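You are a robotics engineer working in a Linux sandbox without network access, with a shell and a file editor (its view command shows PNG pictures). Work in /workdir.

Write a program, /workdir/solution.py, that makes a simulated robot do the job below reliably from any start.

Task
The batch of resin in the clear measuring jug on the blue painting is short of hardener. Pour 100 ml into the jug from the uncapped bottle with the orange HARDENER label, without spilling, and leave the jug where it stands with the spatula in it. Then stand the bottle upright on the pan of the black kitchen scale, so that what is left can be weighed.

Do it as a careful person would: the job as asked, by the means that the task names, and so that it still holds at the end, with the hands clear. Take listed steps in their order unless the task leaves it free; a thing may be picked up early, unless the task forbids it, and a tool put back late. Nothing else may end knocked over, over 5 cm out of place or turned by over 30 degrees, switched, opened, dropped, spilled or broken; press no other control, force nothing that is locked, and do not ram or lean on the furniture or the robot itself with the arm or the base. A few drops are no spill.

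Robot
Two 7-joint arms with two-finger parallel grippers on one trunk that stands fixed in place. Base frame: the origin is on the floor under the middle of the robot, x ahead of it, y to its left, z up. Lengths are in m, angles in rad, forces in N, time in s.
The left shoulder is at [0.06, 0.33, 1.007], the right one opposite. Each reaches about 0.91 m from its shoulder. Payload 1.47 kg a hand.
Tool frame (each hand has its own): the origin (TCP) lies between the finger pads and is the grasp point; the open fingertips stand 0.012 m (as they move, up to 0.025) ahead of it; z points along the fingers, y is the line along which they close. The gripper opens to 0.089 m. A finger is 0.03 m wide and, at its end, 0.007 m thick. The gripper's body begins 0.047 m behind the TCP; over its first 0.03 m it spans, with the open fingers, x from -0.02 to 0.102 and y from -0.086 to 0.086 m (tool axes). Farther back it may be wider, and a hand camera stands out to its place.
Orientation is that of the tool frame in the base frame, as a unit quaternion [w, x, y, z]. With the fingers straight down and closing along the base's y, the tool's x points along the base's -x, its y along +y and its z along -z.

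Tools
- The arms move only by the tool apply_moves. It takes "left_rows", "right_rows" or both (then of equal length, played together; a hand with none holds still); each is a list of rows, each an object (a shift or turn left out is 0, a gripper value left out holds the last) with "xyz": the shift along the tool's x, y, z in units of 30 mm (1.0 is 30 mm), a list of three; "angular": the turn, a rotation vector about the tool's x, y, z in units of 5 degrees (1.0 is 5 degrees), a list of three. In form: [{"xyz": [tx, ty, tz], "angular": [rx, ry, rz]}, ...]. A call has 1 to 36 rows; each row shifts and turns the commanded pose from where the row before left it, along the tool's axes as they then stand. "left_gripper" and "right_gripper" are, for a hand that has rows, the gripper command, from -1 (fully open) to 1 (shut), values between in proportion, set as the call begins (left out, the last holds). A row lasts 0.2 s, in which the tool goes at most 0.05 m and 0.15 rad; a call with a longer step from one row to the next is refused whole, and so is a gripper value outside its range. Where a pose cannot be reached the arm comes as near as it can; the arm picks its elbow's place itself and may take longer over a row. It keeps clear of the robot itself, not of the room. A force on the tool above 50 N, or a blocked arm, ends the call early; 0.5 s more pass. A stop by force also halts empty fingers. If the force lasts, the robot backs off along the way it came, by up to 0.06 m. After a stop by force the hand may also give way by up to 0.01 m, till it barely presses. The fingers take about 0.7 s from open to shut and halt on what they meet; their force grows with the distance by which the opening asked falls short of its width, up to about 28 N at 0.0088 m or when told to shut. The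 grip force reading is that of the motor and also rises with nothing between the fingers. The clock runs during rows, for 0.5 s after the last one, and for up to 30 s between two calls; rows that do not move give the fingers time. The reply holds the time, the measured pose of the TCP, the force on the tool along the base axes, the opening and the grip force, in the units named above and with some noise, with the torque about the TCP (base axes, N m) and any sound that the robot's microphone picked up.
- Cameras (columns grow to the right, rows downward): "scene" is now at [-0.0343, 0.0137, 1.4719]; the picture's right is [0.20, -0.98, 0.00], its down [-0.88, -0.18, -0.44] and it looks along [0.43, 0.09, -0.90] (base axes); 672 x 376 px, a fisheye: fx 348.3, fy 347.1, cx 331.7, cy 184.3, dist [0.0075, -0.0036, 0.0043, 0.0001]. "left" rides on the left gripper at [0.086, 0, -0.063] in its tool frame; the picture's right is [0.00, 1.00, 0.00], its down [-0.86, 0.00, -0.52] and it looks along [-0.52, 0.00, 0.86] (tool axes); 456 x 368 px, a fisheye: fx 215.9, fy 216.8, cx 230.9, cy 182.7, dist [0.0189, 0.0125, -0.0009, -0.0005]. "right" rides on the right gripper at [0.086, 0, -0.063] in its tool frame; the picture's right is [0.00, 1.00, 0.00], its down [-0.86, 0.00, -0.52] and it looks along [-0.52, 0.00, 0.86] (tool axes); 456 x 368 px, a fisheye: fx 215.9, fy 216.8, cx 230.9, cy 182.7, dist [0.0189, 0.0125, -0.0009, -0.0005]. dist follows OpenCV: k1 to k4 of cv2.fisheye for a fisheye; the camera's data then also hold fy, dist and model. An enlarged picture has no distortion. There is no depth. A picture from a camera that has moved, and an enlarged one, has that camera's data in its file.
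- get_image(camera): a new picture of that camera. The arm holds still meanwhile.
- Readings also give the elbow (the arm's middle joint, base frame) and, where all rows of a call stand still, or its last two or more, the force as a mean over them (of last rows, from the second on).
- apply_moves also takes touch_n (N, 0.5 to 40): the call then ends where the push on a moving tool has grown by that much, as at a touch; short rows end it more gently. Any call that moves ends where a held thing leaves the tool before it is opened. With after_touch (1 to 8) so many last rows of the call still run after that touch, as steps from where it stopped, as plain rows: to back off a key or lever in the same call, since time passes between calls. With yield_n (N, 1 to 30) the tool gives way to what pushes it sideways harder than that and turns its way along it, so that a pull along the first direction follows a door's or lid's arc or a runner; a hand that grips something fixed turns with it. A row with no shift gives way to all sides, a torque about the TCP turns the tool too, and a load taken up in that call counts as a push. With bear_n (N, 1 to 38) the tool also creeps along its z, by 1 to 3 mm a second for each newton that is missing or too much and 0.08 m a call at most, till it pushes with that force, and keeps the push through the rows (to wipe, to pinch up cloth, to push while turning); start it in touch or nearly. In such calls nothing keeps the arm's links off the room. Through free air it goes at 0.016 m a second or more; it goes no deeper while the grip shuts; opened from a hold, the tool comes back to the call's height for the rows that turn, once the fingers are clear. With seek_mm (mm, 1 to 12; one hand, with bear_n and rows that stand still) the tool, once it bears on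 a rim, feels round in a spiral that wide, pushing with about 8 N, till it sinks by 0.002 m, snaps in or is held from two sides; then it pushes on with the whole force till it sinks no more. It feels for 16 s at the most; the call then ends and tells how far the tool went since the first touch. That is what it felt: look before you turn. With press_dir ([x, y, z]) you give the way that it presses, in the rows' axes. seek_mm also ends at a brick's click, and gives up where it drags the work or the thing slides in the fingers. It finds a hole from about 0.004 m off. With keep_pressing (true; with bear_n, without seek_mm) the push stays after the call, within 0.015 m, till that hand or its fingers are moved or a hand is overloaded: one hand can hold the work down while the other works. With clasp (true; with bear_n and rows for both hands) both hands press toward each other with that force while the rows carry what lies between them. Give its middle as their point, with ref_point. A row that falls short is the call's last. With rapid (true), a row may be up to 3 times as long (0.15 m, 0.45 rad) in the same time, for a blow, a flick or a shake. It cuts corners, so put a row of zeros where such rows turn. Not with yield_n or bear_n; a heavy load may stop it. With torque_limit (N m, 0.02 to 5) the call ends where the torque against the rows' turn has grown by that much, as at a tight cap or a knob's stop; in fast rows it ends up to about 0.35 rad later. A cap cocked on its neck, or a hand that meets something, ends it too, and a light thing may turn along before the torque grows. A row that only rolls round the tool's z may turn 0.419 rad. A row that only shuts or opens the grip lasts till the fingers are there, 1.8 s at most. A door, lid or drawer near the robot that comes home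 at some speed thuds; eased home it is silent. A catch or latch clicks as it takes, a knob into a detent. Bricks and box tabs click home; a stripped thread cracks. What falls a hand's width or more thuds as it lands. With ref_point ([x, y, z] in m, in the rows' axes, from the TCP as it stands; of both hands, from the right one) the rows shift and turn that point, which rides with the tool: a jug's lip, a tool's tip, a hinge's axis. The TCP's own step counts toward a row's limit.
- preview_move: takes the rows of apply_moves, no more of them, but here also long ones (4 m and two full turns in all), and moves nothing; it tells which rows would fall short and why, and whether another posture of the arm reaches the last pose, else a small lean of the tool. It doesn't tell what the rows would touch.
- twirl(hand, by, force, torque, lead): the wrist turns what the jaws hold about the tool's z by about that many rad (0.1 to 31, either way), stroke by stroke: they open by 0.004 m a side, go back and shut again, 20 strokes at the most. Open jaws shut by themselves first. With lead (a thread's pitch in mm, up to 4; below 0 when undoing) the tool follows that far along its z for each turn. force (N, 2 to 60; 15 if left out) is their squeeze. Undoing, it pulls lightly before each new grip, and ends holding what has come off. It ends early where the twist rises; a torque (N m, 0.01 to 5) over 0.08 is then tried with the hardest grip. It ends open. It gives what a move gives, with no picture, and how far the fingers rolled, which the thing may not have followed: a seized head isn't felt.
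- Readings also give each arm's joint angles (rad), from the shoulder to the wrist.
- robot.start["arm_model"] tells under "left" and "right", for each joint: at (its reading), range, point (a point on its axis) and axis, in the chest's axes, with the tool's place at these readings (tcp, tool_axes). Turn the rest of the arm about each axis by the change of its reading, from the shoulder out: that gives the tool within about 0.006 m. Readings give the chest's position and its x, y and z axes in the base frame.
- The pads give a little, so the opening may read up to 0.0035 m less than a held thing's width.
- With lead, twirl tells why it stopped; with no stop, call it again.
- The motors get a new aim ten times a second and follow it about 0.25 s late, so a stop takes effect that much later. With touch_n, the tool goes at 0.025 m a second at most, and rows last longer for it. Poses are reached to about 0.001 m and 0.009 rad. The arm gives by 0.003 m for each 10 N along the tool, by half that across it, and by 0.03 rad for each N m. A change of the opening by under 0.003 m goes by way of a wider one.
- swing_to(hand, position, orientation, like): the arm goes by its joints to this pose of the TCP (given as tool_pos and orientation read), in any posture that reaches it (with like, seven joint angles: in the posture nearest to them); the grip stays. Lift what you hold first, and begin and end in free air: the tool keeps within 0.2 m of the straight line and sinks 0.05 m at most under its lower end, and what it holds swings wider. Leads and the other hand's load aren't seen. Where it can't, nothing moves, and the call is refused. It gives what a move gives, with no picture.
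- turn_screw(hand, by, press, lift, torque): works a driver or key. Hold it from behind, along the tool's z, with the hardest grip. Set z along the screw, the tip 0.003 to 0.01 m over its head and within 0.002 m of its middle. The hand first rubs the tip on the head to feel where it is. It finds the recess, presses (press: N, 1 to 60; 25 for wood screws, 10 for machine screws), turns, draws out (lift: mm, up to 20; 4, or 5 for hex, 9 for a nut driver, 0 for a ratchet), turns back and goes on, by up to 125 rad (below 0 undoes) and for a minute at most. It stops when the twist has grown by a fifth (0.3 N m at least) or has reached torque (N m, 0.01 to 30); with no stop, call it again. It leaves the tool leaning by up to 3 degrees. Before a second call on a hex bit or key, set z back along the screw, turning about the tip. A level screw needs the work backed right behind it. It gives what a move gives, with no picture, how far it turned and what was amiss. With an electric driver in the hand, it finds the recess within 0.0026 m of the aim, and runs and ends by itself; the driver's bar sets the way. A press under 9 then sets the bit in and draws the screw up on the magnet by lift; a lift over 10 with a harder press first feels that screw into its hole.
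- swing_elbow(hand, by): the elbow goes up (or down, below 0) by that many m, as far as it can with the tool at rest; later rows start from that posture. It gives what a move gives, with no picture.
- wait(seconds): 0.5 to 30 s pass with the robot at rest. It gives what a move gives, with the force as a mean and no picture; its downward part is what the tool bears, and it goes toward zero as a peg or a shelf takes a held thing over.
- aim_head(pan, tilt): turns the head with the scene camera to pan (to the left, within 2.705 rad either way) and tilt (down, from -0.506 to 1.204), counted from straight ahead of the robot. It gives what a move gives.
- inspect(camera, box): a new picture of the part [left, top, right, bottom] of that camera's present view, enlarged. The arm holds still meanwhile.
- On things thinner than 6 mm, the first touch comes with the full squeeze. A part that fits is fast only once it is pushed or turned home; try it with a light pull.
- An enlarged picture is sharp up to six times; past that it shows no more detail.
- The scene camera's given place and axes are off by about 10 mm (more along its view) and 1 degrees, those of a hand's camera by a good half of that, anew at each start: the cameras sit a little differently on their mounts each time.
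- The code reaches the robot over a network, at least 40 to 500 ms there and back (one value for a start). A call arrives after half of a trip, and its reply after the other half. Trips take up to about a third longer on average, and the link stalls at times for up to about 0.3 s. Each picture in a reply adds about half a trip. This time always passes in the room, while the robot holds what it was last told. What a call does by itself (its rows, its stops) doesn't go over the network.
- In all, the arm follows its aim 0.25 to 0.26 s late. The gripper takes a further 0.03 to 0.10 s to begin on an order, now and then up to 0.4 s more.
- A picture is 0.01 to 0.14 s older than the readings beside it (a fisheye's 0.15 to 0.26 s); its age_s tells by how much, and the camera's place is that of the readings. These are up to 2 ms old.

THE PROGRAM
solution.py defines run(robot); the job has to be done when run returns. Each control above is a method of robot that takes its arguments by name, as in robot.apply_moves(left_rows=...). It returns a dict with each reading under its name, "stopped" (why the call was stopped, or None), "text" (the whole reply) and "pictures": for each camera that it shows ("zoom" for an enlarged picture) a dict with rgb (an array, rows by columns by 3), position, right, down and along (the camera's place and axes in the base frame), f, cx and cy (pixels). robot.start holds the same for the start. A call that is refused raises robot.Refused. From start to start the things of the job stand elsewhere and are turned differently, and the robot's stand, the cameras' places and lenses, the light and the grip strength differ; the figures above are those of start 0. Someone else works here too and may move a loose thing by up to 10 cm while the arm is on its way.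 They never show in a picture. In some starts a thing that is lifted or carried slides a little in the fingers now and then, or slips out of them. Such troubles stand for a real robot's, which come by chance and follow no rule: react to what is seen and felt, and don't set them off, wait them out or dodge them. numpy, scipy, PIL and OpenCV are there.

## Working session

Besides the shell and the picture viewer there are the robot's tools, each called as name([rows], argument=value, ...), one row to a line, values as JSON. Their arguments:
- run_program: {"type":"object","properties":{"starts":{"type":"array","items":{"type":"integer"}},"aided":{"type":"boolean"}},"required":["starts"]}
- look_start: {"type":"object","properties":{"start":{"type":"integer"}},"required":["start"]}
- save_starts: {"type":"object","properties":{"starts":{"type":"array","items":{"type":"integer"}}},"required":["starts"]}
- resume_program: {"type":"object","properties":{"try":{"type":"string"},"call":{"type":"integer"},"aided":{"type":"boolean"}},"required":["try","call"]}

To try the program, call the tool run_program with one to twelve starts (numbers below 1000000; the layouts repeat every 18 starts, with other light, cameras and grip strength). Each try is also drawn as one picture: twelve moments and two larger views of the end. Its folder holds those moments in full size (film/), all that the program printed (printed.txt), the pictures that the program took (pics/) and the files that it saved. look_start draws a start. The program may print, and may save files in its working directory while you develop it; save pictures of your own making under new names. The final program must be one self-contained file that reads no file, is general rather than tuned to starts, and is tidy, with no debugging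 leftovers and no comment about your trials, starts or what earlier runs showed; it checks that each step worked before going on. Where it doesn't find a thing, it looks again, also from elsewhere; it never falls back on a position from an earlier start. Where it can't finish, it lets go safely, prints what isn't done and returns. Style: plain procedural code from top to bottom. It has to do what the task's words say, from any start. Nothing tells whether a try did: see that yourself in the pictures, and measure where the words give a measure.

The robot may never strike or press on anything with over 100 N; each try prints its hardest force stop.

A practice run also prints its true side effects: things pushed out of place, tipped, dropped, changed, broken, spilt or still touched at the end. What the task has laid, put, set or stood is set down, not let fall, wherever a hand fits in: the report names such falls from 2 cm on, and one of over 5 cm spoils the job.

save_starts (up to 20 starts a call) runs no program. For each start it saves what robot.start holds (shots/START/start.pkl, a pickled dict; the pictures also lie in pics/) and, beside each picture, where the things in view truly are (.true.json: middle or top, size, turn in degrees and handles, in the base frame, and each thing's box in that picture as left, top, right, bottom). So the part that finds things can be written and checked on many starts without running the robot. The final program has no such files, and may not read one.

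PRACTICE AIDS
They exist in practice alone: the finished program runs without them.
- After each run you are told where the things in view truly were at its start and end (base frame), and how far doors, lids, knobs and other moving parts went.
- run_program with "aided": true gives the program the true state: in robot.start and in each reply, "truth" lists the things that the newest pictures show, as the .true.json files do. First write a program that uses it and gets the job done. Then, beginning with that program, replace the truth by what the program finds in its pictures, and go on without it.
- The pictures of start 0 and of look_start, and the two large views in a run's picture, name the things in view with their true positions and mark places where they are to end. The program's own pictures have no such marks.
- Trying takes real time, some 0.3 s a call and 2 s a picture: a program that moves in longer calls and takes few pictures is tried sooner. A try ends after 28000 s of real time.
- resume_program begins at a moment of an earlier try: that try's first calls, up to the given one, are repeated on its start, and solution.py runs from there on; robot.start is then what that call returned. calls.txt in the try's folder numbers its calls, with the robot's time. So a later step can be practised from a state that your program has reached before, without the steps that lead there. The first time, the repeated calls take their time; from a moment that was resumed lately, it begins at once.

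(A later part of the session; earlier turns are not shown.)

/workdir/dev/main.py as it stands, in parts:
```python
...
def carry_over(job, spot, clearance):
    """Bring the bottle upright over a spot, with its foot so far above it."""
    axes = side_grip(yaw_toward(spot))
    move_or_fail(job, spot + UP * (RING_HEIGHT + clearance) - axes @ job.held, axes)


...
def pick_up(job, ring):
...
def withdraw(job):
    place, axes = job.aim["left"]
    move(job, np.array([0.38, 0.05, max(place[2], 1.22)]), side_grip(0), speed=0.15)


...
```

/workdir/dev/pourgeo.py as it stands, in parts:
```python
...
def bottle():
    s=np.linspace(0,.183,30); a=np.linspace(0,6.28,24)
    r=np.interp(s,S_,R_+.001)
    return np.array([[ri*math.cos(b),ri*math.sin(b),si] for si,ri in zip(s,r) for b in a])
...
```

```bash
cd /workdir && ls -la . dev && cat dev/mk.sh && sed -n 1,400p dev/main.py
```

```text
.:
total 72
drwxr-xr-x  8 agent agent  4096 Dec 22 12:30 .
drwxr-xr-x 22 root  root   4096 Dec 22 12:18 ..
drwxr-xr-x  2 agent agent  4096 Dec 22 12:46 dev
drwxr-xr-x  2 agent agent  4096 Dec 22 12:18 pics
drwxr-xr-x 41 agent agent  4096 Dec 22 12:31 runs
drwxr-xr-x 20 agent agent  4096 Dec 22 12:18 shots
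-rw-r--r--  1 agent agent 35886 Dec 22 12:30 solution.py
drwxr-xr-x  3 agent agent  4096 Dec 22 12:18 start0
drwxr-xr-x  2 agent agent  4096 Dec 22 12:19 view

dev:
total 292
drwxr-xr-x 2 agent agent  4096 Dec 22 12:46 .
drwxr-xr-x 8 agent agent  4096 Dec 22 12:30 ..
-rw-r--r-- 1 agent agent  1903 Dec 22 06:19 aid.py
-rw-r--r-- 1 agent agent  5233 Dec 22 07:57 c1.py
-rw-r--r-- 1 agent agent   874 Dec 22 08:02 dat.py
-rw-r--r-- 1 agent agent  1312 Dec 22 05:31 e1.py
-rw-r--r-- 1 agent agent  1146 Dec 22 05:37 e2.py
-rw-r--r-- 1 agent agent  1557 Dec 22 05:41 e3.py
-rw-r--r-- 1 agent agent  1072 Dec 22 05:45 e4.py
-rw-r--r-- 1 agent agent   860 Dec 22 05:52 e5.py
-rw-r--r-- 1 agent agent   954 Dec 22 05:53 e6.py
-rw-r--r-- 1 agent agent  3107 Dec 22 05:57 e7.py
-rw-r--r-- 1 agent agent  2265 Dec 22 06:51 e8.py
-rw-r--r-- 1 agent agent  2779 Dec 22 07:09 e9.py
-rw-r--r-- 1 agent agent  1826 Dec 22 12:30 fault.py
-rw-r--r-- 1 agent agent  1788 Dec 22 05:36 k2.py
-rw-r--r-- 1 agent agent  1873 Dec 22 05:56 k3.py
-rw-r--r-- 1 agent agent  1601 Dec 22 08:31 k4.py
-rw-r--r-- 1 agent agent  1017 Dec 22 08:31 k5.py
-rw-r--r-- 1 agent agent  2382 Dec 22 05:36 kin.py
-rw-r--r-- 1 agent agent  1672 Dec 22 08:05 lib.py
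-rw-r--r-- 1 agent agent 30930 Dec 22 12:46 main.py
-rw-r--r-- 1 agent agent 28166 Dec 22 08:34 main_v1.py
-rw-r--r-- 1 agent agent 30461 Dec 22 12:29 main_v2.py
-rw-r--r-- 1 agent agent 30449 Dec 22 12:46 main_v3.py
-rwxr-xr-x 1 agent agent    44 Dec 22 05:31 mk.sh
-rw-r--r-- 1 agent agent   671 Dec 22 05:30 montage.py
-rw-r--r-- 1 agent agent   359 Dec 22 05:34 mv.py
-rw-r--r-- 1 agent agent   918 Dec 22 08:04 p1.py
-rw-r--r-- 1 agent agent   718 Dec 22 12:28 p10.py
-rw-r--r-- 1 agent agent  1316 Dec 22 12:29 p11.py
-rw-r--r-- 1 agent agent   914 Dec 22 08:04 p2.py
-rw-r--r-- 1 agent agent  2131 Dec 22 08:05 p3.py
-rw-r--r-- 1 agent agent  1136 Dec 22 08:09 p4.py
-rw-r--r-- 1 agent agent   895 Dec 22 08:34 p5.py
-rw-r--r-- 1 agent agent   949 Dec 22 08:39 p6.py
-rw-r--r-- 1 agent agent   907 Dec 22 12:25 p7.py
-rw-r--r-- 1 agent agent   754 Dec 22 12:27 p8.py
-rw-r--r-- 1 agent agent  1630 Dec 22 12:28 p9.py
-rw-r--r-- 1 agent agent  2743 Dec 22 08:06 pourgeo.py
-rw-r--r-- 1 agent agent  5252 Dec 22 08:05 see.py
-rw-r--r-- 1 agent agent  3611 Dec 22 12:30 spy.py
-rw-r--r-- 1 agent agent  1229 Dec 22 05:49 v5.py
-rw-r--r-- 1 agent agent   283 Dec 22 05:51 v6.py
#!/bin/bash
cat "$@" > /workdir/solution.py
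"""Pour 100 ml of hardener into the measuring jug, then stand the bottle on the kitchen scale.

The left arm handles the bottle. The right hand only lends its camera, which watches the scale.
The hardener goes in by portions, and the wrist weighs the bottle between them.
"""
import math
from functools import partial
from types import SimpleNamespace

import cv2
import numpy as np
from scipy import ndimage
from scipy.spatial.transform import Rotation

UP = np.array([0.0, 0.0, 1.0])
FINGERS_DOWN = np.diag([-1.0, 1.0, -1.0])

# The things (m). The bottle is known by the orange ring that its cap left on the neck.
RING_RADIUS = 0.0171
RING_HEIGHT = 0.1675
LIP_OVER_RING = 0.016
LIP_RADIUS = 0.016
RIM_RADIUS = 0.0645
RIM_HEIGHT = 0.22
SCALE_LENGTH, SCALE_WIDTH, SCALE_HEIGHT = 0.22, 0.17, 0.018
DISPLAY_OFFSET, PAN_OFFSET = 0.084, 0.018

# The grip: from the side and somewhat from above, so that the hand clears the cups on the bench.
GRIP_PITCH = math.radians(30)
GRIP_HEIGHT = 0.112
GRIP_OPENING = 0.057
FULL_OPENING = 0.089
BORNE_MASS = 100.0
WRIST_ON_TOP = [0.8, -0.2, 0.0, 2.2, -1.8, 0.6, 2.1]

# The pour (tilts in degrees, masses in g). The bottle tips to the left, over the near side of the jug, and in the
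# plane in which the fingers close, so that its weight cannot turn it between the pads.
DOSE = 100 * 0.98
POUR_YAW = math.radians(-10)
LIP_FROM_RIM = np.array([-0.031, -0.022, 0.065])
READY_TILT, STEEPEST_TILT = 70.0, 95.0
# Held level, the bottle stops running at about LEVEL_MASS, and at MASS_PER_DEGREE more for each degree short of
# that. One short dip lets out the square of the excess, divided by DIP_SPREAD.
LEVEL_MASS, MASS_PER_DEGREE, DIP_SPREAD = 165.0, 20.0, 440.0


# ---------------------------------------------------------------- geometry

def unit(v):
    return v / np.linalg.norm(v)


def heading(yaw):
    return np.array([math.cos(yaw), math.sin(yaw), 0.0])


def side_grip(yaw):
    """Tool axes for holding an upright bottle, with the hand camera on top."""
    z = heading(yaw) * math.cos(GRIP_PITCH) - UP * math.sin(GRIP_PITCH)
    y = np.cross(heading(yaw), UP)
    return np.stack([np.cross(y, z), y, z], axis=1)


def yaw_toward(place):
    """The way from which the left hand comes at a place on the bench."""
    return math.atan2(place[1] - 0.1, place[0])


def turn_between(start, end):
    return Rotation.from_matrix(start.T @ end).as_rotvec()


def eased(count):
    return (1 - np.cos(np.pi * np.arange(1, count + 1) / count)) / 2


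def pour_pose(rim, held, tilt):
    """The tool's pose at a tilt: beside the jug when upright, with the lip over it when steep."""
    way = np.cross(UP, heading(POUR_YAW))
    tip = Rotation.from_rotvec(np.cross(UP, way) * math.radians(tilt)).as_matrix()
    stages = [0, 55, READY_TILT, 87]
    lip = (rim + LIP_FROM_RIM - way * np.interp(tilt, stages, [0.17, 0.045, 0.005, 0])
           + UP * np.interp(tilt, stages, [0.15, 0.045, 0.025, 0]))
    axes = tip @ side_grip(POUR_YAW)
    return lip - tip @ (UP * LIP_OVER_RING + way * LIP_RADIUS) - axes @ held, axes


def tilt_of(axes):
    """How far a hand with these axes has tipped the bottle (degrees)."""
    return math.degrees(math.atan2(axes[2, 1], axes[2, 0] / math.cos(GRIP_PITCH)))


# ---------------------------------------------------------------- reading pictures

def project(pic, points):
    rays = np.asarray(points) - pic["position"]
    x, y, z = rays @ pic["right"], rays @ pic["down"], rays @ pic["along"]
    if pic.get("model") == "fisheye":
        across = np.hypot(x, y) + 1e-12
        angle = np.arctan2(across, z)
        stretch = angle * (1 + sum(k * angle ** (2 * i + 2) for i, k in enumerate(pic["dist"]))) / across
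    else:
        stretch = 1 / np.maximum(z, 1e-6)
    return np.stack([pic["cx"] + pic["f"] * x * stretch, pic["cy"] + pic.get("fy", pic["f"]) * y * stretch], axis=-1)


def seen_from(pic, origin, axes):
    """The same picture, with its camera given in another frame."""
    turned = {name: axes.T @ pic[name] for name in ("right", "down", "along")}
    return dict(pic, position=axes.T @ (pic["position"] - origin), **turned)


def middle_of_view(pic, height):
    along = np.asarray(pic["along"])
    return pic["position"] + along * (height - pic["position"][2]) / min(along[2], -0.3)


def plane_view(pic, image, centre, half, cell, axes):
    """The image as seen square on in a plane; rows run along the first axis and columns along the second."""
    n = round(half / cell)
    grid = np.moveaxis(np.mgrid[-n:n + 1, -n:n + 1], 0, -1) * cell
    pixels = project(pic, centre + grid @ axes[:, :2].T).astype(np.float32)
    return cv2.remap(image, pixels[..., 0], pixels[..., 1], cv2.INTER_LINEAR, borderValue=math.nan)


def peak(scores, centre, cell, axes):
    """The best cell of a plane view and the place that it stands for."""
    index = np.unravel_index(scores.argmax(), scores.shape)
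    return index, centre + axes[:, :2] @ (np.array(index) - scores.shape[0] // 2) * cell


def circle_scores(view, radius, gap):
    """For each centre, how much of the circle round it is a thin bright line (0 to 1)."""
    margin = math.ceil(radius + gap)
    size = view.shape[0] - 2 * margin
    angles = np.linspace(0, 2 * np.pi, 48, endpoint=False)
    total = np.zeros((size, size), np.float32)
    for angle in angles:
        corners = [(margin + round(r * math.cos(angle)), margin + round(r * math.sin(angle)))
                   for r in (radius - gap, radius, radius + gap)]
        inner, line, outer = (view[i:i + size, j:j + size] for i, j in corners)
        ridge = np.maximum(np.nan_to_num(line - np.maximum(inner, outer)), 0)
        total += ridge / (ridge + 0.5)
    return total / len(angles)


def find_circle(pic, image, radius, gap, near, reach, rise, axes=np.eye(3)):
    """Centre and score of the best circle of this radius, within reach of near and within rise of its plane."""
    best, best_score = np.array(near, float), 0.0
    for cell, spacing in ((gap / 2.5, gap / radius / 2.5), (gap / 8, gap / radius / 12)):
        sight = best - pic["position"]
        depth = max(abs(sight @ axes[:, 2]), 0.02)
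        best_score = 0.0
        for ratio in np.exp(np.arange(math.log(max(1 - rise / depth, 0.4)), math.log(1 + rise / depth), spacing)):
            centre = pic["position"] + sight * ratio
            view = plane_view(pic, image, centre, reach + radius + gap, cell, axes)
            scores = circle_scores(cv2.GaussianBlur(view, (0, 0), gap / cell / 4), radius / cell, gap / cell)
            index, place = peak(scores, centre, cell, axes)
            if scores[index] > best_score:
                best, best_score = place, scores[index]
        reach, rise = gap, 0.6 * depth * gap / radius
    return best, best_score


def find_ring(pic, near, reach, rise, least=0.33, axes=np.eye(3)):
    """Centre of the orange ring on the bottle's neck, or None."""
    rgb = pic["rgb"].astype(np.float32)
    orange = np.clip(rgb @ np.float32([1, -1.3, 0.3]) / (rgb.sum(axis=2) + 30), -0.05, 0.3) / 0.08
    centre, score = find_circle(pic, orange, RING_RADIUS, 0.004, near, reach, rise, axes)
    return centre if score > least else None


def find_rim(pic, near, reach, rise):
    """Centre of the jug's rim, or None. The clear rim is faint, so a find wants a second look from elsewhere."""
    pale = np.log(pic["rgb"].min(axis=2).astype(np.float32) + 30) / 0.15
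    centre, score = find_circle(pic, pale, RIM_RADIUS, 0.005, near, reach, rise)
    return centre if score > 0.24 else None


def jug_side_changed(before, after):
    """Whether two pictures from the tipped hand differ, other than in exposure, on the side that shows the jug."""
    sides = [pic["rgb"][:, :pic["rgb"].shape[1] // 4].astype(np.float32) for pic in (before, after)]
    change = np.subtract(*(np.log(cv2.GaussianBlur(side, (0, 0), 3) + 20) for side in sides))
    return (np.abs(change - np.median(change, axis=(0, 1))).max(axis=2) > 0.15).mean() > 0.025


def box_means(view, cell, margin, along, across, length, width):
    """For each cell inside the margin, the mean over a box that lies so far along the rows and across them (m)."""
    means = cv2.blur(view, (round(width / cell) | 1, round(length / cell) | 1))
    size = view.shape[0] - 2 * round(margin / cell)
    i, j = (round(margin / cell) + round(offset / cell) for offset in (along, across))
    return means[i:i + size, j:j + size]


def find_pan(pic, near, reach):
    """Middle of the scale's pan, or None. The scale is a gap in the yellow bench, with a pale display on black
    at its front end. Its rear end is left out, as lamps gleam on it."""
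    rgb = pic["rgb"].astype(np.float32)
    yellow = np.maximum(rgb[..., :2].min(axis=2) - rgb[..., 2], 0)
    yellow = np.minimum(yellow / max(np.percentile(yellow, 85), 1), 1).astype(np.float32)
    light = np.log((rgb.max(axis=2) + 20) / 150)
    centre = near - UP * SCALE_HEIGHT / 2
    cell, margin, band = 0.003, 0.14, 0.021
    best, best_score = None, 0.18
    for yaw in np.radians(np.arange(0, 360, 3)):
        axes = Rotation.from_rotvec(UP * yaw).as_matrix()
        views = (plane_view(pic, image, centre, reach + margin, cell, axes) for image in (yellow, light))
        bench, shine = (partial(box_means, np.nan_to_num(view), cell, margin) for view in views)
        edges = [bench((SCALE_LENGTH + band) / 2, 0, band, 0.14) - bench((SCALE_LENGTH - band) / 2, 0, band, 0.14)]
        for side in (-0.5, 0.5):
            outside, inside = (bench(0.02, side * (SCALE_WIDTH + way * band), 0.15, band) for way in (1, -1))
            edges.append(outside - inside)
        black = np.max([shine(DISPLAY_OFFSET, -0.055, 0.02, 0.025), shine(DISPLAY_OFFSET, 0.055, 0.02, 0.025),
                        shine(DISPLAY_OFFSET - 0.035, 0, 0.02, 0.12)], axis=0)
        display = shine(DISPLAY_OFFSET, 0, 0.018, 0.05) - black
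        scores = np.clip(np.mean(edges, axis=0), 0, 1) * np.clip(display, 0, 1)
        index, place = peak(scores, centre, cell, axes)
        if scores[index] > best_score:
            best, best_score = place - axes[:, 0] * PAN_OFFSET + UP * SCALE_HEIGHT / 2, scores[index]
    return best


def find_camera_shift(mount, pictures):
    """How far a hand camera sits from its given place (tool axes), from the outline of the open fingers; or None."""
    bright = np.log(np.max([pic["rgb"].max(axis=2) for pic in pictures], axis=0).astype(np.float32) + 20)
    corners = np.array([[0.015, 0.0515, -0.012], [0.015, 0.0515, 0.0105], [0.015, 0.0455, 0.0105],
                        [-0.015, 0.0445, 0.011], [-0.015, 0.0445, -0.02]])
    points, outward = [], []
    for side in (-1, 1):
        outline = corners * [1, side, 1]
        for start, end in zip(outline, outline[1:]):
            du, dv = unit(project(mount, end) - project(mount, start))
            for share in np.linspace(0.2, 0.8, 6):
                points.append(start + (end - start) * share)
                outward.append([-side * dv, side * du])
    shift, contrast = np.zeros(3), 0.0
    for step, n, width in ((0.0015, 16, 3.0), (0.0003, 7, 1.2)):
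        shifts = shift + np.mgrid[-n:n + 1, -n:n + 1, -n:n + 1].reshape(3, -1).T * step
        pixels = project(mount, np.array(points) - shifts[:, None])
        outside, inside = (ndimage.map_coordinates(bright, (pixels + way * width * np.array(outward)).T[::-1], order=1)
                           for way in (1, -1))
        contrasts = np.clip(outside - inside, -0.3, 1).mean(axis=0)
        shift, contrast = shifts[contrasts.argmax()], contrasts.max()
    return shift if contrast > 0.35 else None


# ---------------------------------------------------------------- moving and feeling

def pose_of(reply, hand):
    w, x, y, z = reply[hand + "_orientation"]
    return np.array(reply[hand + "_tool_pos"]), Rotation.from_quat([x, y, z, w]).as_matrix()


def wait(job, seconds):
    for _ in range(4):
        try:
            job.reply = job.robot.wait(seconds=seconds)
            return
        except job.robot.Refused as refusal:
            print("A wait was refused:", refusal)
    raise RuntimeError("the robot does not answer")


def follow(job, poses, hand="left", **options):
    """Go through the poses, one to a row. Tells whether the hand got to the last without a stop."""
    place, axes = job.aim[hand]
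    rows = []
    for next_place, next_axes in poses:
        rows.append({"xyz": (axes.T @ (next_place - place) / 0.03).tolist(),
                     "angular": (np.degrees(turn_between(axes, next_axes)) / 5).tolist()})
        place, axes = next_place, next_axes
    try:
        job.reply = job.robot.apply_moves(**{hand + "_rows": rows}, **options)
    except job.robot.Refused as refusal:
        print("A move was refused:", refusal)
        wait(job, 0.5)
    true_place, true_axes = pose_of(job.reply, hand)
    arrived = (not job.reply["stopped"] and np.linalg.norm(true_place - place) < 0.007
               and np.linalg.norm(turn_between(true_axes, axes)) < 0.03)
    job.aim[hand] = (place, axes) if arrived else (true_place, true_axes)
    return arrived


def move(job, place, axes=None, hand="left", speed=0.12, **options):
    """Go straight to a pose, starting and ending gently. Tells whether the hand got there without a stop."""
    start, start_axes = job.aim[hand]
    turn = turn_between(start_axes, start_axes if axes is None else axes)
    seconds = np.pi / 2 * max(np.linalg.norm(place - start) / speed, np.linalg.norm(turn) / 0.4)
    shares = eased(int(np.clip(math.ceil(seconds / 0.2), 2, 36)))
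    poses = [(start + (place - start) * s, start_axes @ Rotation.from_rotvec(turn * s).as_matrix()) for s in shares]
    return follow(job, poses, hand, **options)


def move_or_fail(job, place, axes=None, hand="left", speed=0.12):
    axes = job.aim[hand][1] if axes is None else axes
    if not move(job, place, axes, hand, speed) and (job.reply["stopped"] or not move(job, place, axes, hand, speed)):
        raise RuntimeError(f"the {hand} hand did not get to {np.round(place, 2)}")


def swing(job, place, axes):
    """Bring the empty left hand to a pose high over the bench, in the posture that suits pouring."""
    x, y, z, w = Rotation.from_matrix(axes).as_quat()
    for detour in ([0, 0, 0], [-0.05, 0.05, 0], [-0.05, 0.1, 0.05]):
        try:
            job.reply = job.robot.swing_to(hand="left", position=(place + detour).tolist(),
                                           orientation=[w, x, y, z], like=WRIST_ON_TOP)
        except job.robot.Refused:
            continue
        job.aim["left"] = pose_of(job.reply, "left")
        return
    raise RuntimeError("the left arm finds no way to the bottle")


def set_opening(job, opening):
    follow(job, [job.aim["left"]] * 5, left_gripper=1 - 2 * opening / FULL_OPENING)


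def weigh(job, seconds):
    """The mass that the left hand bears (g)."""
    count = math.ceil(seconds / 15)
    forces = []
    for _ in range(count):
        wait(job, seconds / count)
        forces.append(job.reply["left_mean force"][2])
    return -np.mean(forces) / 0.00981


# ---------------------------------------------------------------- looking

def picture(job, camera, half=None):
    """A new picture, with a hand camera at its true place. With half, so many pixels round its middle, enlarged."""
    if half is None:
        pic = job.robot.get_image(camera=camera)["pictures"][camera]
    else:
        row, column = (size // 2 for size in job.robot.start["pictures"][camera]["rgb"].shape[:2])
        box = [column - half, row - half, column + half, row + half]
        pic = job.robot.inspect(camera=camera, box=box)["pictures"]["zoom"]
    if camera in job.shift:
        pic = dict(pic, position=pic["position"] + job.aim[camera][1] @ job.shift[camera])
    return pic


def lookouts(hand):
    """Places high over the bench from which a hand looks down on its half of it. The first is out of the way."""
    side = 1 if hand == "left" else -1
    places = (0.27, 0.42), (0.42, 0.38), (0.47, 0.28), (0.50, 0.44), (0.32, 0.30), (0.36, 0.15)
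    return [np.array([x, side * y, 1.29]) for x, y in places]


def prepare_hand(job, hand):
    """Take a hand out of the head's view, and find where its camera really sits."""
    pictures = [job.robot.start["pictures"][hand]]
    job.mount[hand] = seen_from(pictures[0], *pose_of(job.robot.start, hand))
    for place in lookouts(hand):
        move(job, place, FINGERS_DOWN, hand, speed=0.2, **{hand + "_gripper": -1})
        pictures.append(picture(job, hand))
        shift = find_camera_shift(job.mount[hand], pictures)
        if shift is not None:
            job.shift[hand] = shift
            job.mount[hand]["position"] += shift
            move(job, lookouts(hand)[0], hand=hand, speed=0.2)
            return
    raise RuntimeError(f"the {hand} camera does not see its fingers")


def search_from_above(job, hand, find):
    """Look with a hand from one lookout after another, until two looks agree. Then take it out of the way."""
    finds, agreed = [], None
    for place in lookouts(hand):
        move(job, place, hand=hand, speed=0.2)
        found = find(picture(job, hand))
        if found is not None:
            if any(np.linalg.norm(found - earlier) < 0.022 for earlier in finds):
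                agreed = found
                break
            finds.append(found)
    move(job, lookouts(hand)[0], hand=hand, speed=0.2)
    return agreed


def search_with_head(job, find):
    """Look over the bench part by part, enlarged."""
    for pan, tilt in ((0, 0.82), (-0.4, 0.82), (0.4, 0.82), (0, 1.05), (0, 0.6), (-0.75, 0.75), (0.75, 0.75)):
        job.robot.aim_head(pan=pan, tilt=tilt)
        found = find(picture(job, "scene", 112))
        if found is not None:
            return found
    return None


def search_bottle(job):
    def find(pic, least):
        return find_ring(pic, middle_of_view(pic, 1.03), 0.3, 0.12, least)

    ring = search_with_head(job, partial(find, least=0.38))
    for hand in ("left", "right"):
        if ring is None:
            ring = search_from_above(job, hand, partial(find, least=0.22))
    if ring is None:
        raise RuntimeError("no upright hardener bottle is in sight")
```

```bash
cd /workdir && sed -n 400,800p dev/main.py
```

```text
        raise RuntimeError("no upright hardener bottle is in sight")
    return ring


def search_jug(job):
    def find(pic):
        return find_rim(pic, middle_of_view(pic, job.bench + RIM_HEIGHT), 0.3, 0.065)

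    rim = search_from_above(job, "left", find)
    if rim is None:
        raise RuntimeError("the jug is not in sight")
    return rim


def search_scale(job):
    def find(pic):
        return find_pan(pic, middle_of_view(pic, job.bench + SCALE_HEIGHT), 0.3)

    pan = search_from_above(job, "right", find)
    if pan is None:
        pan = search_with_head(job, find)
    if pan is None:
        raise RuntimeError("the scale is not in sight")
    return pan


def ring_in_hand(job):
    """The ring's centre in the tool frame, or None if it is not over the fingers."""
    pic = dict(job.mount["left"], rgb=picture(job, "left")["rgb"])
    upright = side_grip(0).T
    return find_ring(pic, upright @ UP * (RING_HEIGHT - GRIP_HEIGHT - 0.01), 0.025, 0.035, 0.23, upright)


def grip_error(held):
    """How far the bottle sits from the meant grip: ahead, to the left and up."""
    return side_grip(0) @ held - UP * (RING_HEIGHT - GRIP_HEIGHT)


def check_grip(job):
    """See how the bottle sits in the hand. Tells whether it sits well enough to be tipped."""
    held = ring_in_hand(job)
    if held is None or job.reply["left_opening"] < GRIP_OPENING + 0.004:
        return False
    job.held = held
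    ahead, _, up = grip_error(held)
    return abs(ahead) < 0.009 and up > -0.013


# ---------------------------------------------------------------- handling the bottle

def over_bottle(ring, back, up):
    """A pose so far behind and above the grip of a standing bottle."""
    yaw = yaw_toward(ring)
    return ring + UP * (GRIP_HEIGHT - RING_HEIGHT + up) - heading(yaw) * back, side_grip(yaw)


def back_away(job):
    """Draw the open hand up and back from the bottle."""
    place, axes = job.aim["left"]
    move_or_fail(job, place - 0.06 * unit(axes[:, 2] * [1, 1, 0]) + 0.09 * UP, speed=0.08)


def sight_bottle(job, ring):
    """Bring the hand up to the bottle step by step, following it if it has been moved. Returns its ring, or None."""
    for _ in range(4):
        for back, up, leeway in ((0.09, 0.17, 0.05), (0.06, 0.09, 0.012), (0.035, 0.05, 0.008)):
            move_or_fail(job, *over_bottle(ring, back, up))
            expected, ring = ring, find_ring(picture(job, "left"), ring, 0.16, up / 3)
            if ring is None or np.linalg.norm(ring - expected) > leeway:
                break
        else:
            return ring
        print("The bottle is not where it was seen before.")
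        move_or_fail(job, *over_bottle(expected, 0.09, 0.17))
        if ring is None:
            ring = find_ring(picture(job, "left"), expected, 0.16, 0.06)
        if ring is None:
            break
    return None


def let_go(job):
    set_opening(job, FULL_OPENING)
    job.holding = False
    back_away(job)


def put_down(job, spot):
    """Lower the bottle until what lies at the spot bears it, then let go and back away."""
    for _ in range(4):
        place, axes = job.aim["left"]
        depth = (place + axes @ job.held)[2] - RING_HEIGHT - spot[2] + 0.015
        count = int(np.clip(depth / 0.0025, 2, 36))
        follow(job, [(place - UP * 0.0025 * i, axes) for i in range(1, count + 1)], touch_n=2.5)
        for _ in range(6):
            if weigh(job, 2) < BORNE_MASS:
                let_go(job)
                return
            place, axes = job.aim["left"]
            follow(job, [(place - UP * 0.0008, axes)])
    raise RuntimeError("nothing bears the bottle")


def carry_over(job, spot, clearance):
    """Bring the bottle upright over a spot, with its foot so far above it."""
    axes = side_grip(yaw_toward(spot))
    move_or_fail(job, spot + UP * (RING_HEIGHT + clearance) - axes @ job.held, axes)


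def grasp_and_lift(job, ring):
    """One try to take the bottle from where it stands. If it fails, the bottle stands free again."""
    place, axes = over_bottle(ring, 0, 0)
    held = ring_in_hand(job) if move(job, place, axes, speed=0.04, touch_n=4) else None
    if held is None or np.abs(grip_error(held)).max() > 0.006:
        print("The bottle is not between the fingers; backing away.")
        back_away(job)
        return False
    job.held, job.home, job.holding = held, ring - UP * RING_HEIGHT, True
    set_opening(job, GRIP_OPENING)
    if all(move(job, place + UP * height, speed=0.06) and check_grip(job) for height in (0.03, 0.07, 0.13)):
        return True
    print("The bottle slipped; setting it down to grip it anew.")
    if weigh(job, 2) > BORNE_MASS:
        put_down(job, job.home)
    else:
        let_go(job)
    return False


def pick_up(job, ring):
    for _ in range(12):
        sighted = sight_bottle(job, ring)
        if sighted is None:
            move_or_fail(job, *over_bottle(ring, 0.12, 0.27))
            move_or_fail(job, lookouts("left")[0], speed=0.2)
            ring = search_bottle(job)
            swing(job, *over_bottle(ring, 0.09, 0.27))
        elif grasp_and_lift(job, sighted):
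            return
        else:
            ring = sighted
    raise RuntimeError("the bottle could not be picked up")


def put_back(job):
    """Stand the bottle where it was taken from."""
    carry_over(job, job.home, 0.13)
    check_grip(job)
    carry_over(job, job.home, 0.035)
    put_down(job, job.home)


# ---------------------------------------------------------------- pouring

def tilt_now(job):
    return tilt_of(job.aim["left"][1])


def follow_tilts(job, tilts):
    return follow(job, [pour_pose(job.rim, job.held, tilt) for tilt in tilts])


def stop_flow(job):
    """Tip the bottle back quickly, and keep its lip over the jug."""
    for _ in range(3):
        if tilt_now(job) > READY_TILT + 1:
            follow_tilts(job, [*np.linspace(tilt_now(job), READY_TILT, 9)[1:], *[READY_TILT] * 4])


def right_bottle(job):
    """Bring the bottle upright beside the jug."""
    stop_flow(job)
    for _ in range(3):
        if tilt_now(job) > 2:
            follow_tilts(job, tilt_now(job) * (1 - eased(32)))
    if tilt_now(job) > 2:
        raise RuntimeError("the bottle could not be brought upright")


def sight_jug(job):
    """Hold the bottle beside the jug, following the jug if it has been moved."""
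    detours = [[-0.06, -0.06, 0.03], [0.04, -0.03, 0.05], [-0.08, 0.04, 0.08]]
    detour = [0, 0, 0]
    for _ in range(8):
        place, axes = pour_pose(job.rim, job.held, 0)
        move_or_fail(job, place + detour, axes)
        expected, rim = job.rim, find_rim(picture(job, "left"), job.rim, 0.14, 0.015)
        if rim is not None:
            job.rim = rim
            if not any(detour) and np.linalg.norm(rim - expected) < 0.015:
                return
            detour = [0, 0, 0]
        elif detours:
            detour = detours.pop(0)
        else:
            break
    raise RuntimeError("the jug is no longer in sight")


def hold_over_jug(job):
    """See to it that the bottle's lip is over the jug, just short of pouring, and that the grip is sound."""
    for _ in range(16):
        if not check_grip(job):
            print("The bottle has slid in the fingers; setting it down to grip it anew.")
            right_bottle(job)
            put_back(job)
            pick_up(job, job.home + UP * RING_HEIGHT)
        elif tilt_now(job) > 2:
            return
        else:
            sight_jug(job)
            if check_grip(job) and not follow_tilts(job, READY_TILT * eased(32)):
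                raise RuntimeError("the bottle could not be brought over the jug")
    raise RuntimeError("the bottle keeps sliding in the fingers")


def weigh_over_jug(job, count):
    """The mean of so many weighings of the bottle, with an eye on the grip and on the jug."""
    masses = []
    for _ in range(count):
        hold_over_jug(job)
        before = picture(job, "left")
        masses.append(weigh(job, 30))
        if jug_side_changed(before, picture(job, "left")):
            print("The jug may have been moved; looking for it anew.")
            right_bottle(job)
    return np.mean(masses)


def dip(job, tilt):
    """Let one portion out. Returns the tilt that the hand really got to."""
    hold_over_jug(job)
    follow_tilts(job, [*np.linspace(READY_TILT, tilt - 5, 7)[1:], *np.linspace(tilt - 5, tilt, 7)[1:], *[tilt] * 7])
    reached, stopped = tilt_of(pose_of(job.reply, "left")[1]), job.reply["stopped"]
    stop_flow(job)
    wait(job, 3)
    if stopped:
        print("The hand was stopped over the jug:", stopped)
        right_bottle(job)
    return reached


def pour(job):
    """Pour in ever smaller portions, learning from each how steep the next must be."""
    full = mass = weigh_over_jug(job, 4)
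    level_mass = LEVEL_MASS
    for count in range(10):
        missing = DOSE - job.poured
        if missing < 3:
            break
        portion = missing * (0.55 if count == 0 else 0.75 if missing > 16 else 0.95)
        tilt = 90 - (mass - level_mass - math.sqrt(DIP_SPREAD * portion)) / MASS_PER_DEGREE
        tilt = dip(job, np.clip(tilt, READY_TILT + 8, STEEPEST_TILT))
        before, mass = mass, weigh_over_jug(job, 1)
        if full - mass > DOSE - 20:
            mass = (mass + weigh_over_jug(job, 1)) / 2
        if job.reply["left_opening"] < GRIP_OPENING + 0.004:
            raise RuntimeError("the bottle is no longer in the hand")
        job.poured = full - mass
        print(f"Tipped to {tilt:.1f} degrees: {job.poured:.0f} g poured so far.")
        shown = before - math.sqrt(DIP_SPREAD * max(before - mass, 0)) - (90 - tilt) * MASS_PER_DEGREE
        level_mass += (shown - level_mass) * portion / (portion + 25)
    right_bottle(job)
    if job.poured < DOSE - 8:
        raise RuntimeError("too little hardener comes out")


# ---------------------------------------------------------------- weighing what is left

def sight_scale(job):
    """Hold the bottle over the scale's pan, following the scale if it has been moved. Returns the pan's middle."""
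    pan = search_scale(job)
    for _ in range(5):
        check_grip(job)
        carry_over(job, pan, 0.11)
        expected, pan = pan, find_pan(picture(job, "right"), pan, 0.13)
        if pan is None:
            carry_over(job, job.home, 0.13)
            pan = search_scale(job)
        if np.linalg.norm(pan - expected) < 0.02:
            return pan
    raise RuntimeError("the scale does not stay in one place")


def stand_on_scale(job):
    """Stand the bottle on the pan, and see that it does stand there."""
    for _ in range(3):
        pan = sight_scale(job)
        check_grip(job)
        carry_over(job, pan, 0.035)
        put_down(job, pan)
        meant = pan + UP * RING_HEIGHT
        ring = find_ring(picture(job, "left"), meant, 0.13, 0.03)
        pan_now = find_pan(picture(job, "right", 120), pan, 0.13)
        if pan_now is not None:
            meant = pan_now + UP * RING_HEIGHT
        if ring is not None and np.linalg.norm(ring - meant) < 0.035 and abs(ring[2] - meant[2]) < 0.011:
            return
        print("The bottle does not stand in the middle of the pan; picking it up again.")
        pick_up(job, pan + UP * RING_HEIGHT if ring is None else ring)
    raise RuntimeError("the bottle does not stay on the pan")


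def withdraw(job):
    place, axes = job.aim["left"]
    move(job, np.array([0.38, 0.05, max(place[2], 1.22)]), side_grip(0), speed=0.15)


def let_go_safely(job):
    if job.holding:
        try:
            right_bottle(job)
            put_back(job)
            withdraw(job)
        except (RuntimeError, job.robot.Refused) as trouble:
            print("The bottle could not be put back:", trouble)


def run(robot):
    job = SimpleNamespace(robot=robot, reply=robot.start, mount={}, shift={}, holding=False, poured=0.0,
                          aim={hand: pose_of(robot.start, hand) for hand in ("left", "right")},
                          held=None, home=None, bench=None, rim=None)
    steps_left = ["pour 100 ml of hardener into the jug", "stand the bottle on the scale"]
    try:
        for hand in ("left", "right"):
            prepare_hand(job, hand)
        ring = search_bottle(job)
        job.bench = ring[2] - RING_HEIGHT
        job.rim = search_jug(job)
        swing(job, *over_bottle(ring, 0.09, 0.27))
        pick_up(job, ring)
        job.bench = job.home[2]
        pour(job)
        steps_left.pop(0)
        stand_on_scale(job)
        withdraw(job)
        print(f"Done: about {job.poured:.0f} g of hardener poured, and the bottle stands on the scale.")
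    except (RuntimeError, robot.Refused) as trouble:
        print(f"Stopped, as {trouble}. About {job.poured:.0f} g poured. Not done: {'; '.join(steps_left)}.")
        let_go_safely(job)
```

```bash
cd /workdir && cp dev/main.py dev/main_v4.py && python3 - <<'EOF'
p='dev/main.py'
s=open(p).read()
def rep(a,b):
    global s
    assert s.count(a)==1,(a,s.count(a))
    s=s.replace(a,b)
rep("""FULL_OPENING = 0.089
BORNE_MASS = 100.0
WRIST_ON_TOP = [0.8, -0.2, 0.0, 2.2, -1.8, 0.6, 2.1]
""","""FULL_OPENING = 0.089
# Below this load on the hand (g), something else bears the bottle.
BORNE_MASS = 100.0
# Joint angles of the posture in which the wrist has room to tip the bottle.
WRIST_ON_TOP = [0.8, -0.2, 0.0, 2.2, -1.8, 0.6, 2.1]
""")
rep("""        if np.linalg.norm(pan - expected) < 0.02:
            return pan
""","""        if np.linalg.norm(pan - expected) < 0.02:
            carry_over(job, pan, 0.11)
            return pan
""")
rep("""def pick_up(job, ring):
    for _ in range(12):""","""def pick_up(job, ring):
    \"\"\"Take the bottle up from where it was last seen, searching anew if it is no longer there.\"\"\"
    for _ in range(12):""")
rep("""def withdraw(job):
    place, axes""","""def withdraw(job):
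    \"\"\"Take the empty left hand clear of the things.\"\"\"
    place, axes""")
open(p,'w').write(s)
EOF
sh dev/mk.sh dev/main.py && python3 -m py_compile solution.py && cmp solution.py dev/main.py && wc solution.py && rm -rf __pycache__; df -h /workdir | tail -1
```

```text
  744  3958 31269 solution.py
/dev/vda        252G  1.9G   80G   3% /
```

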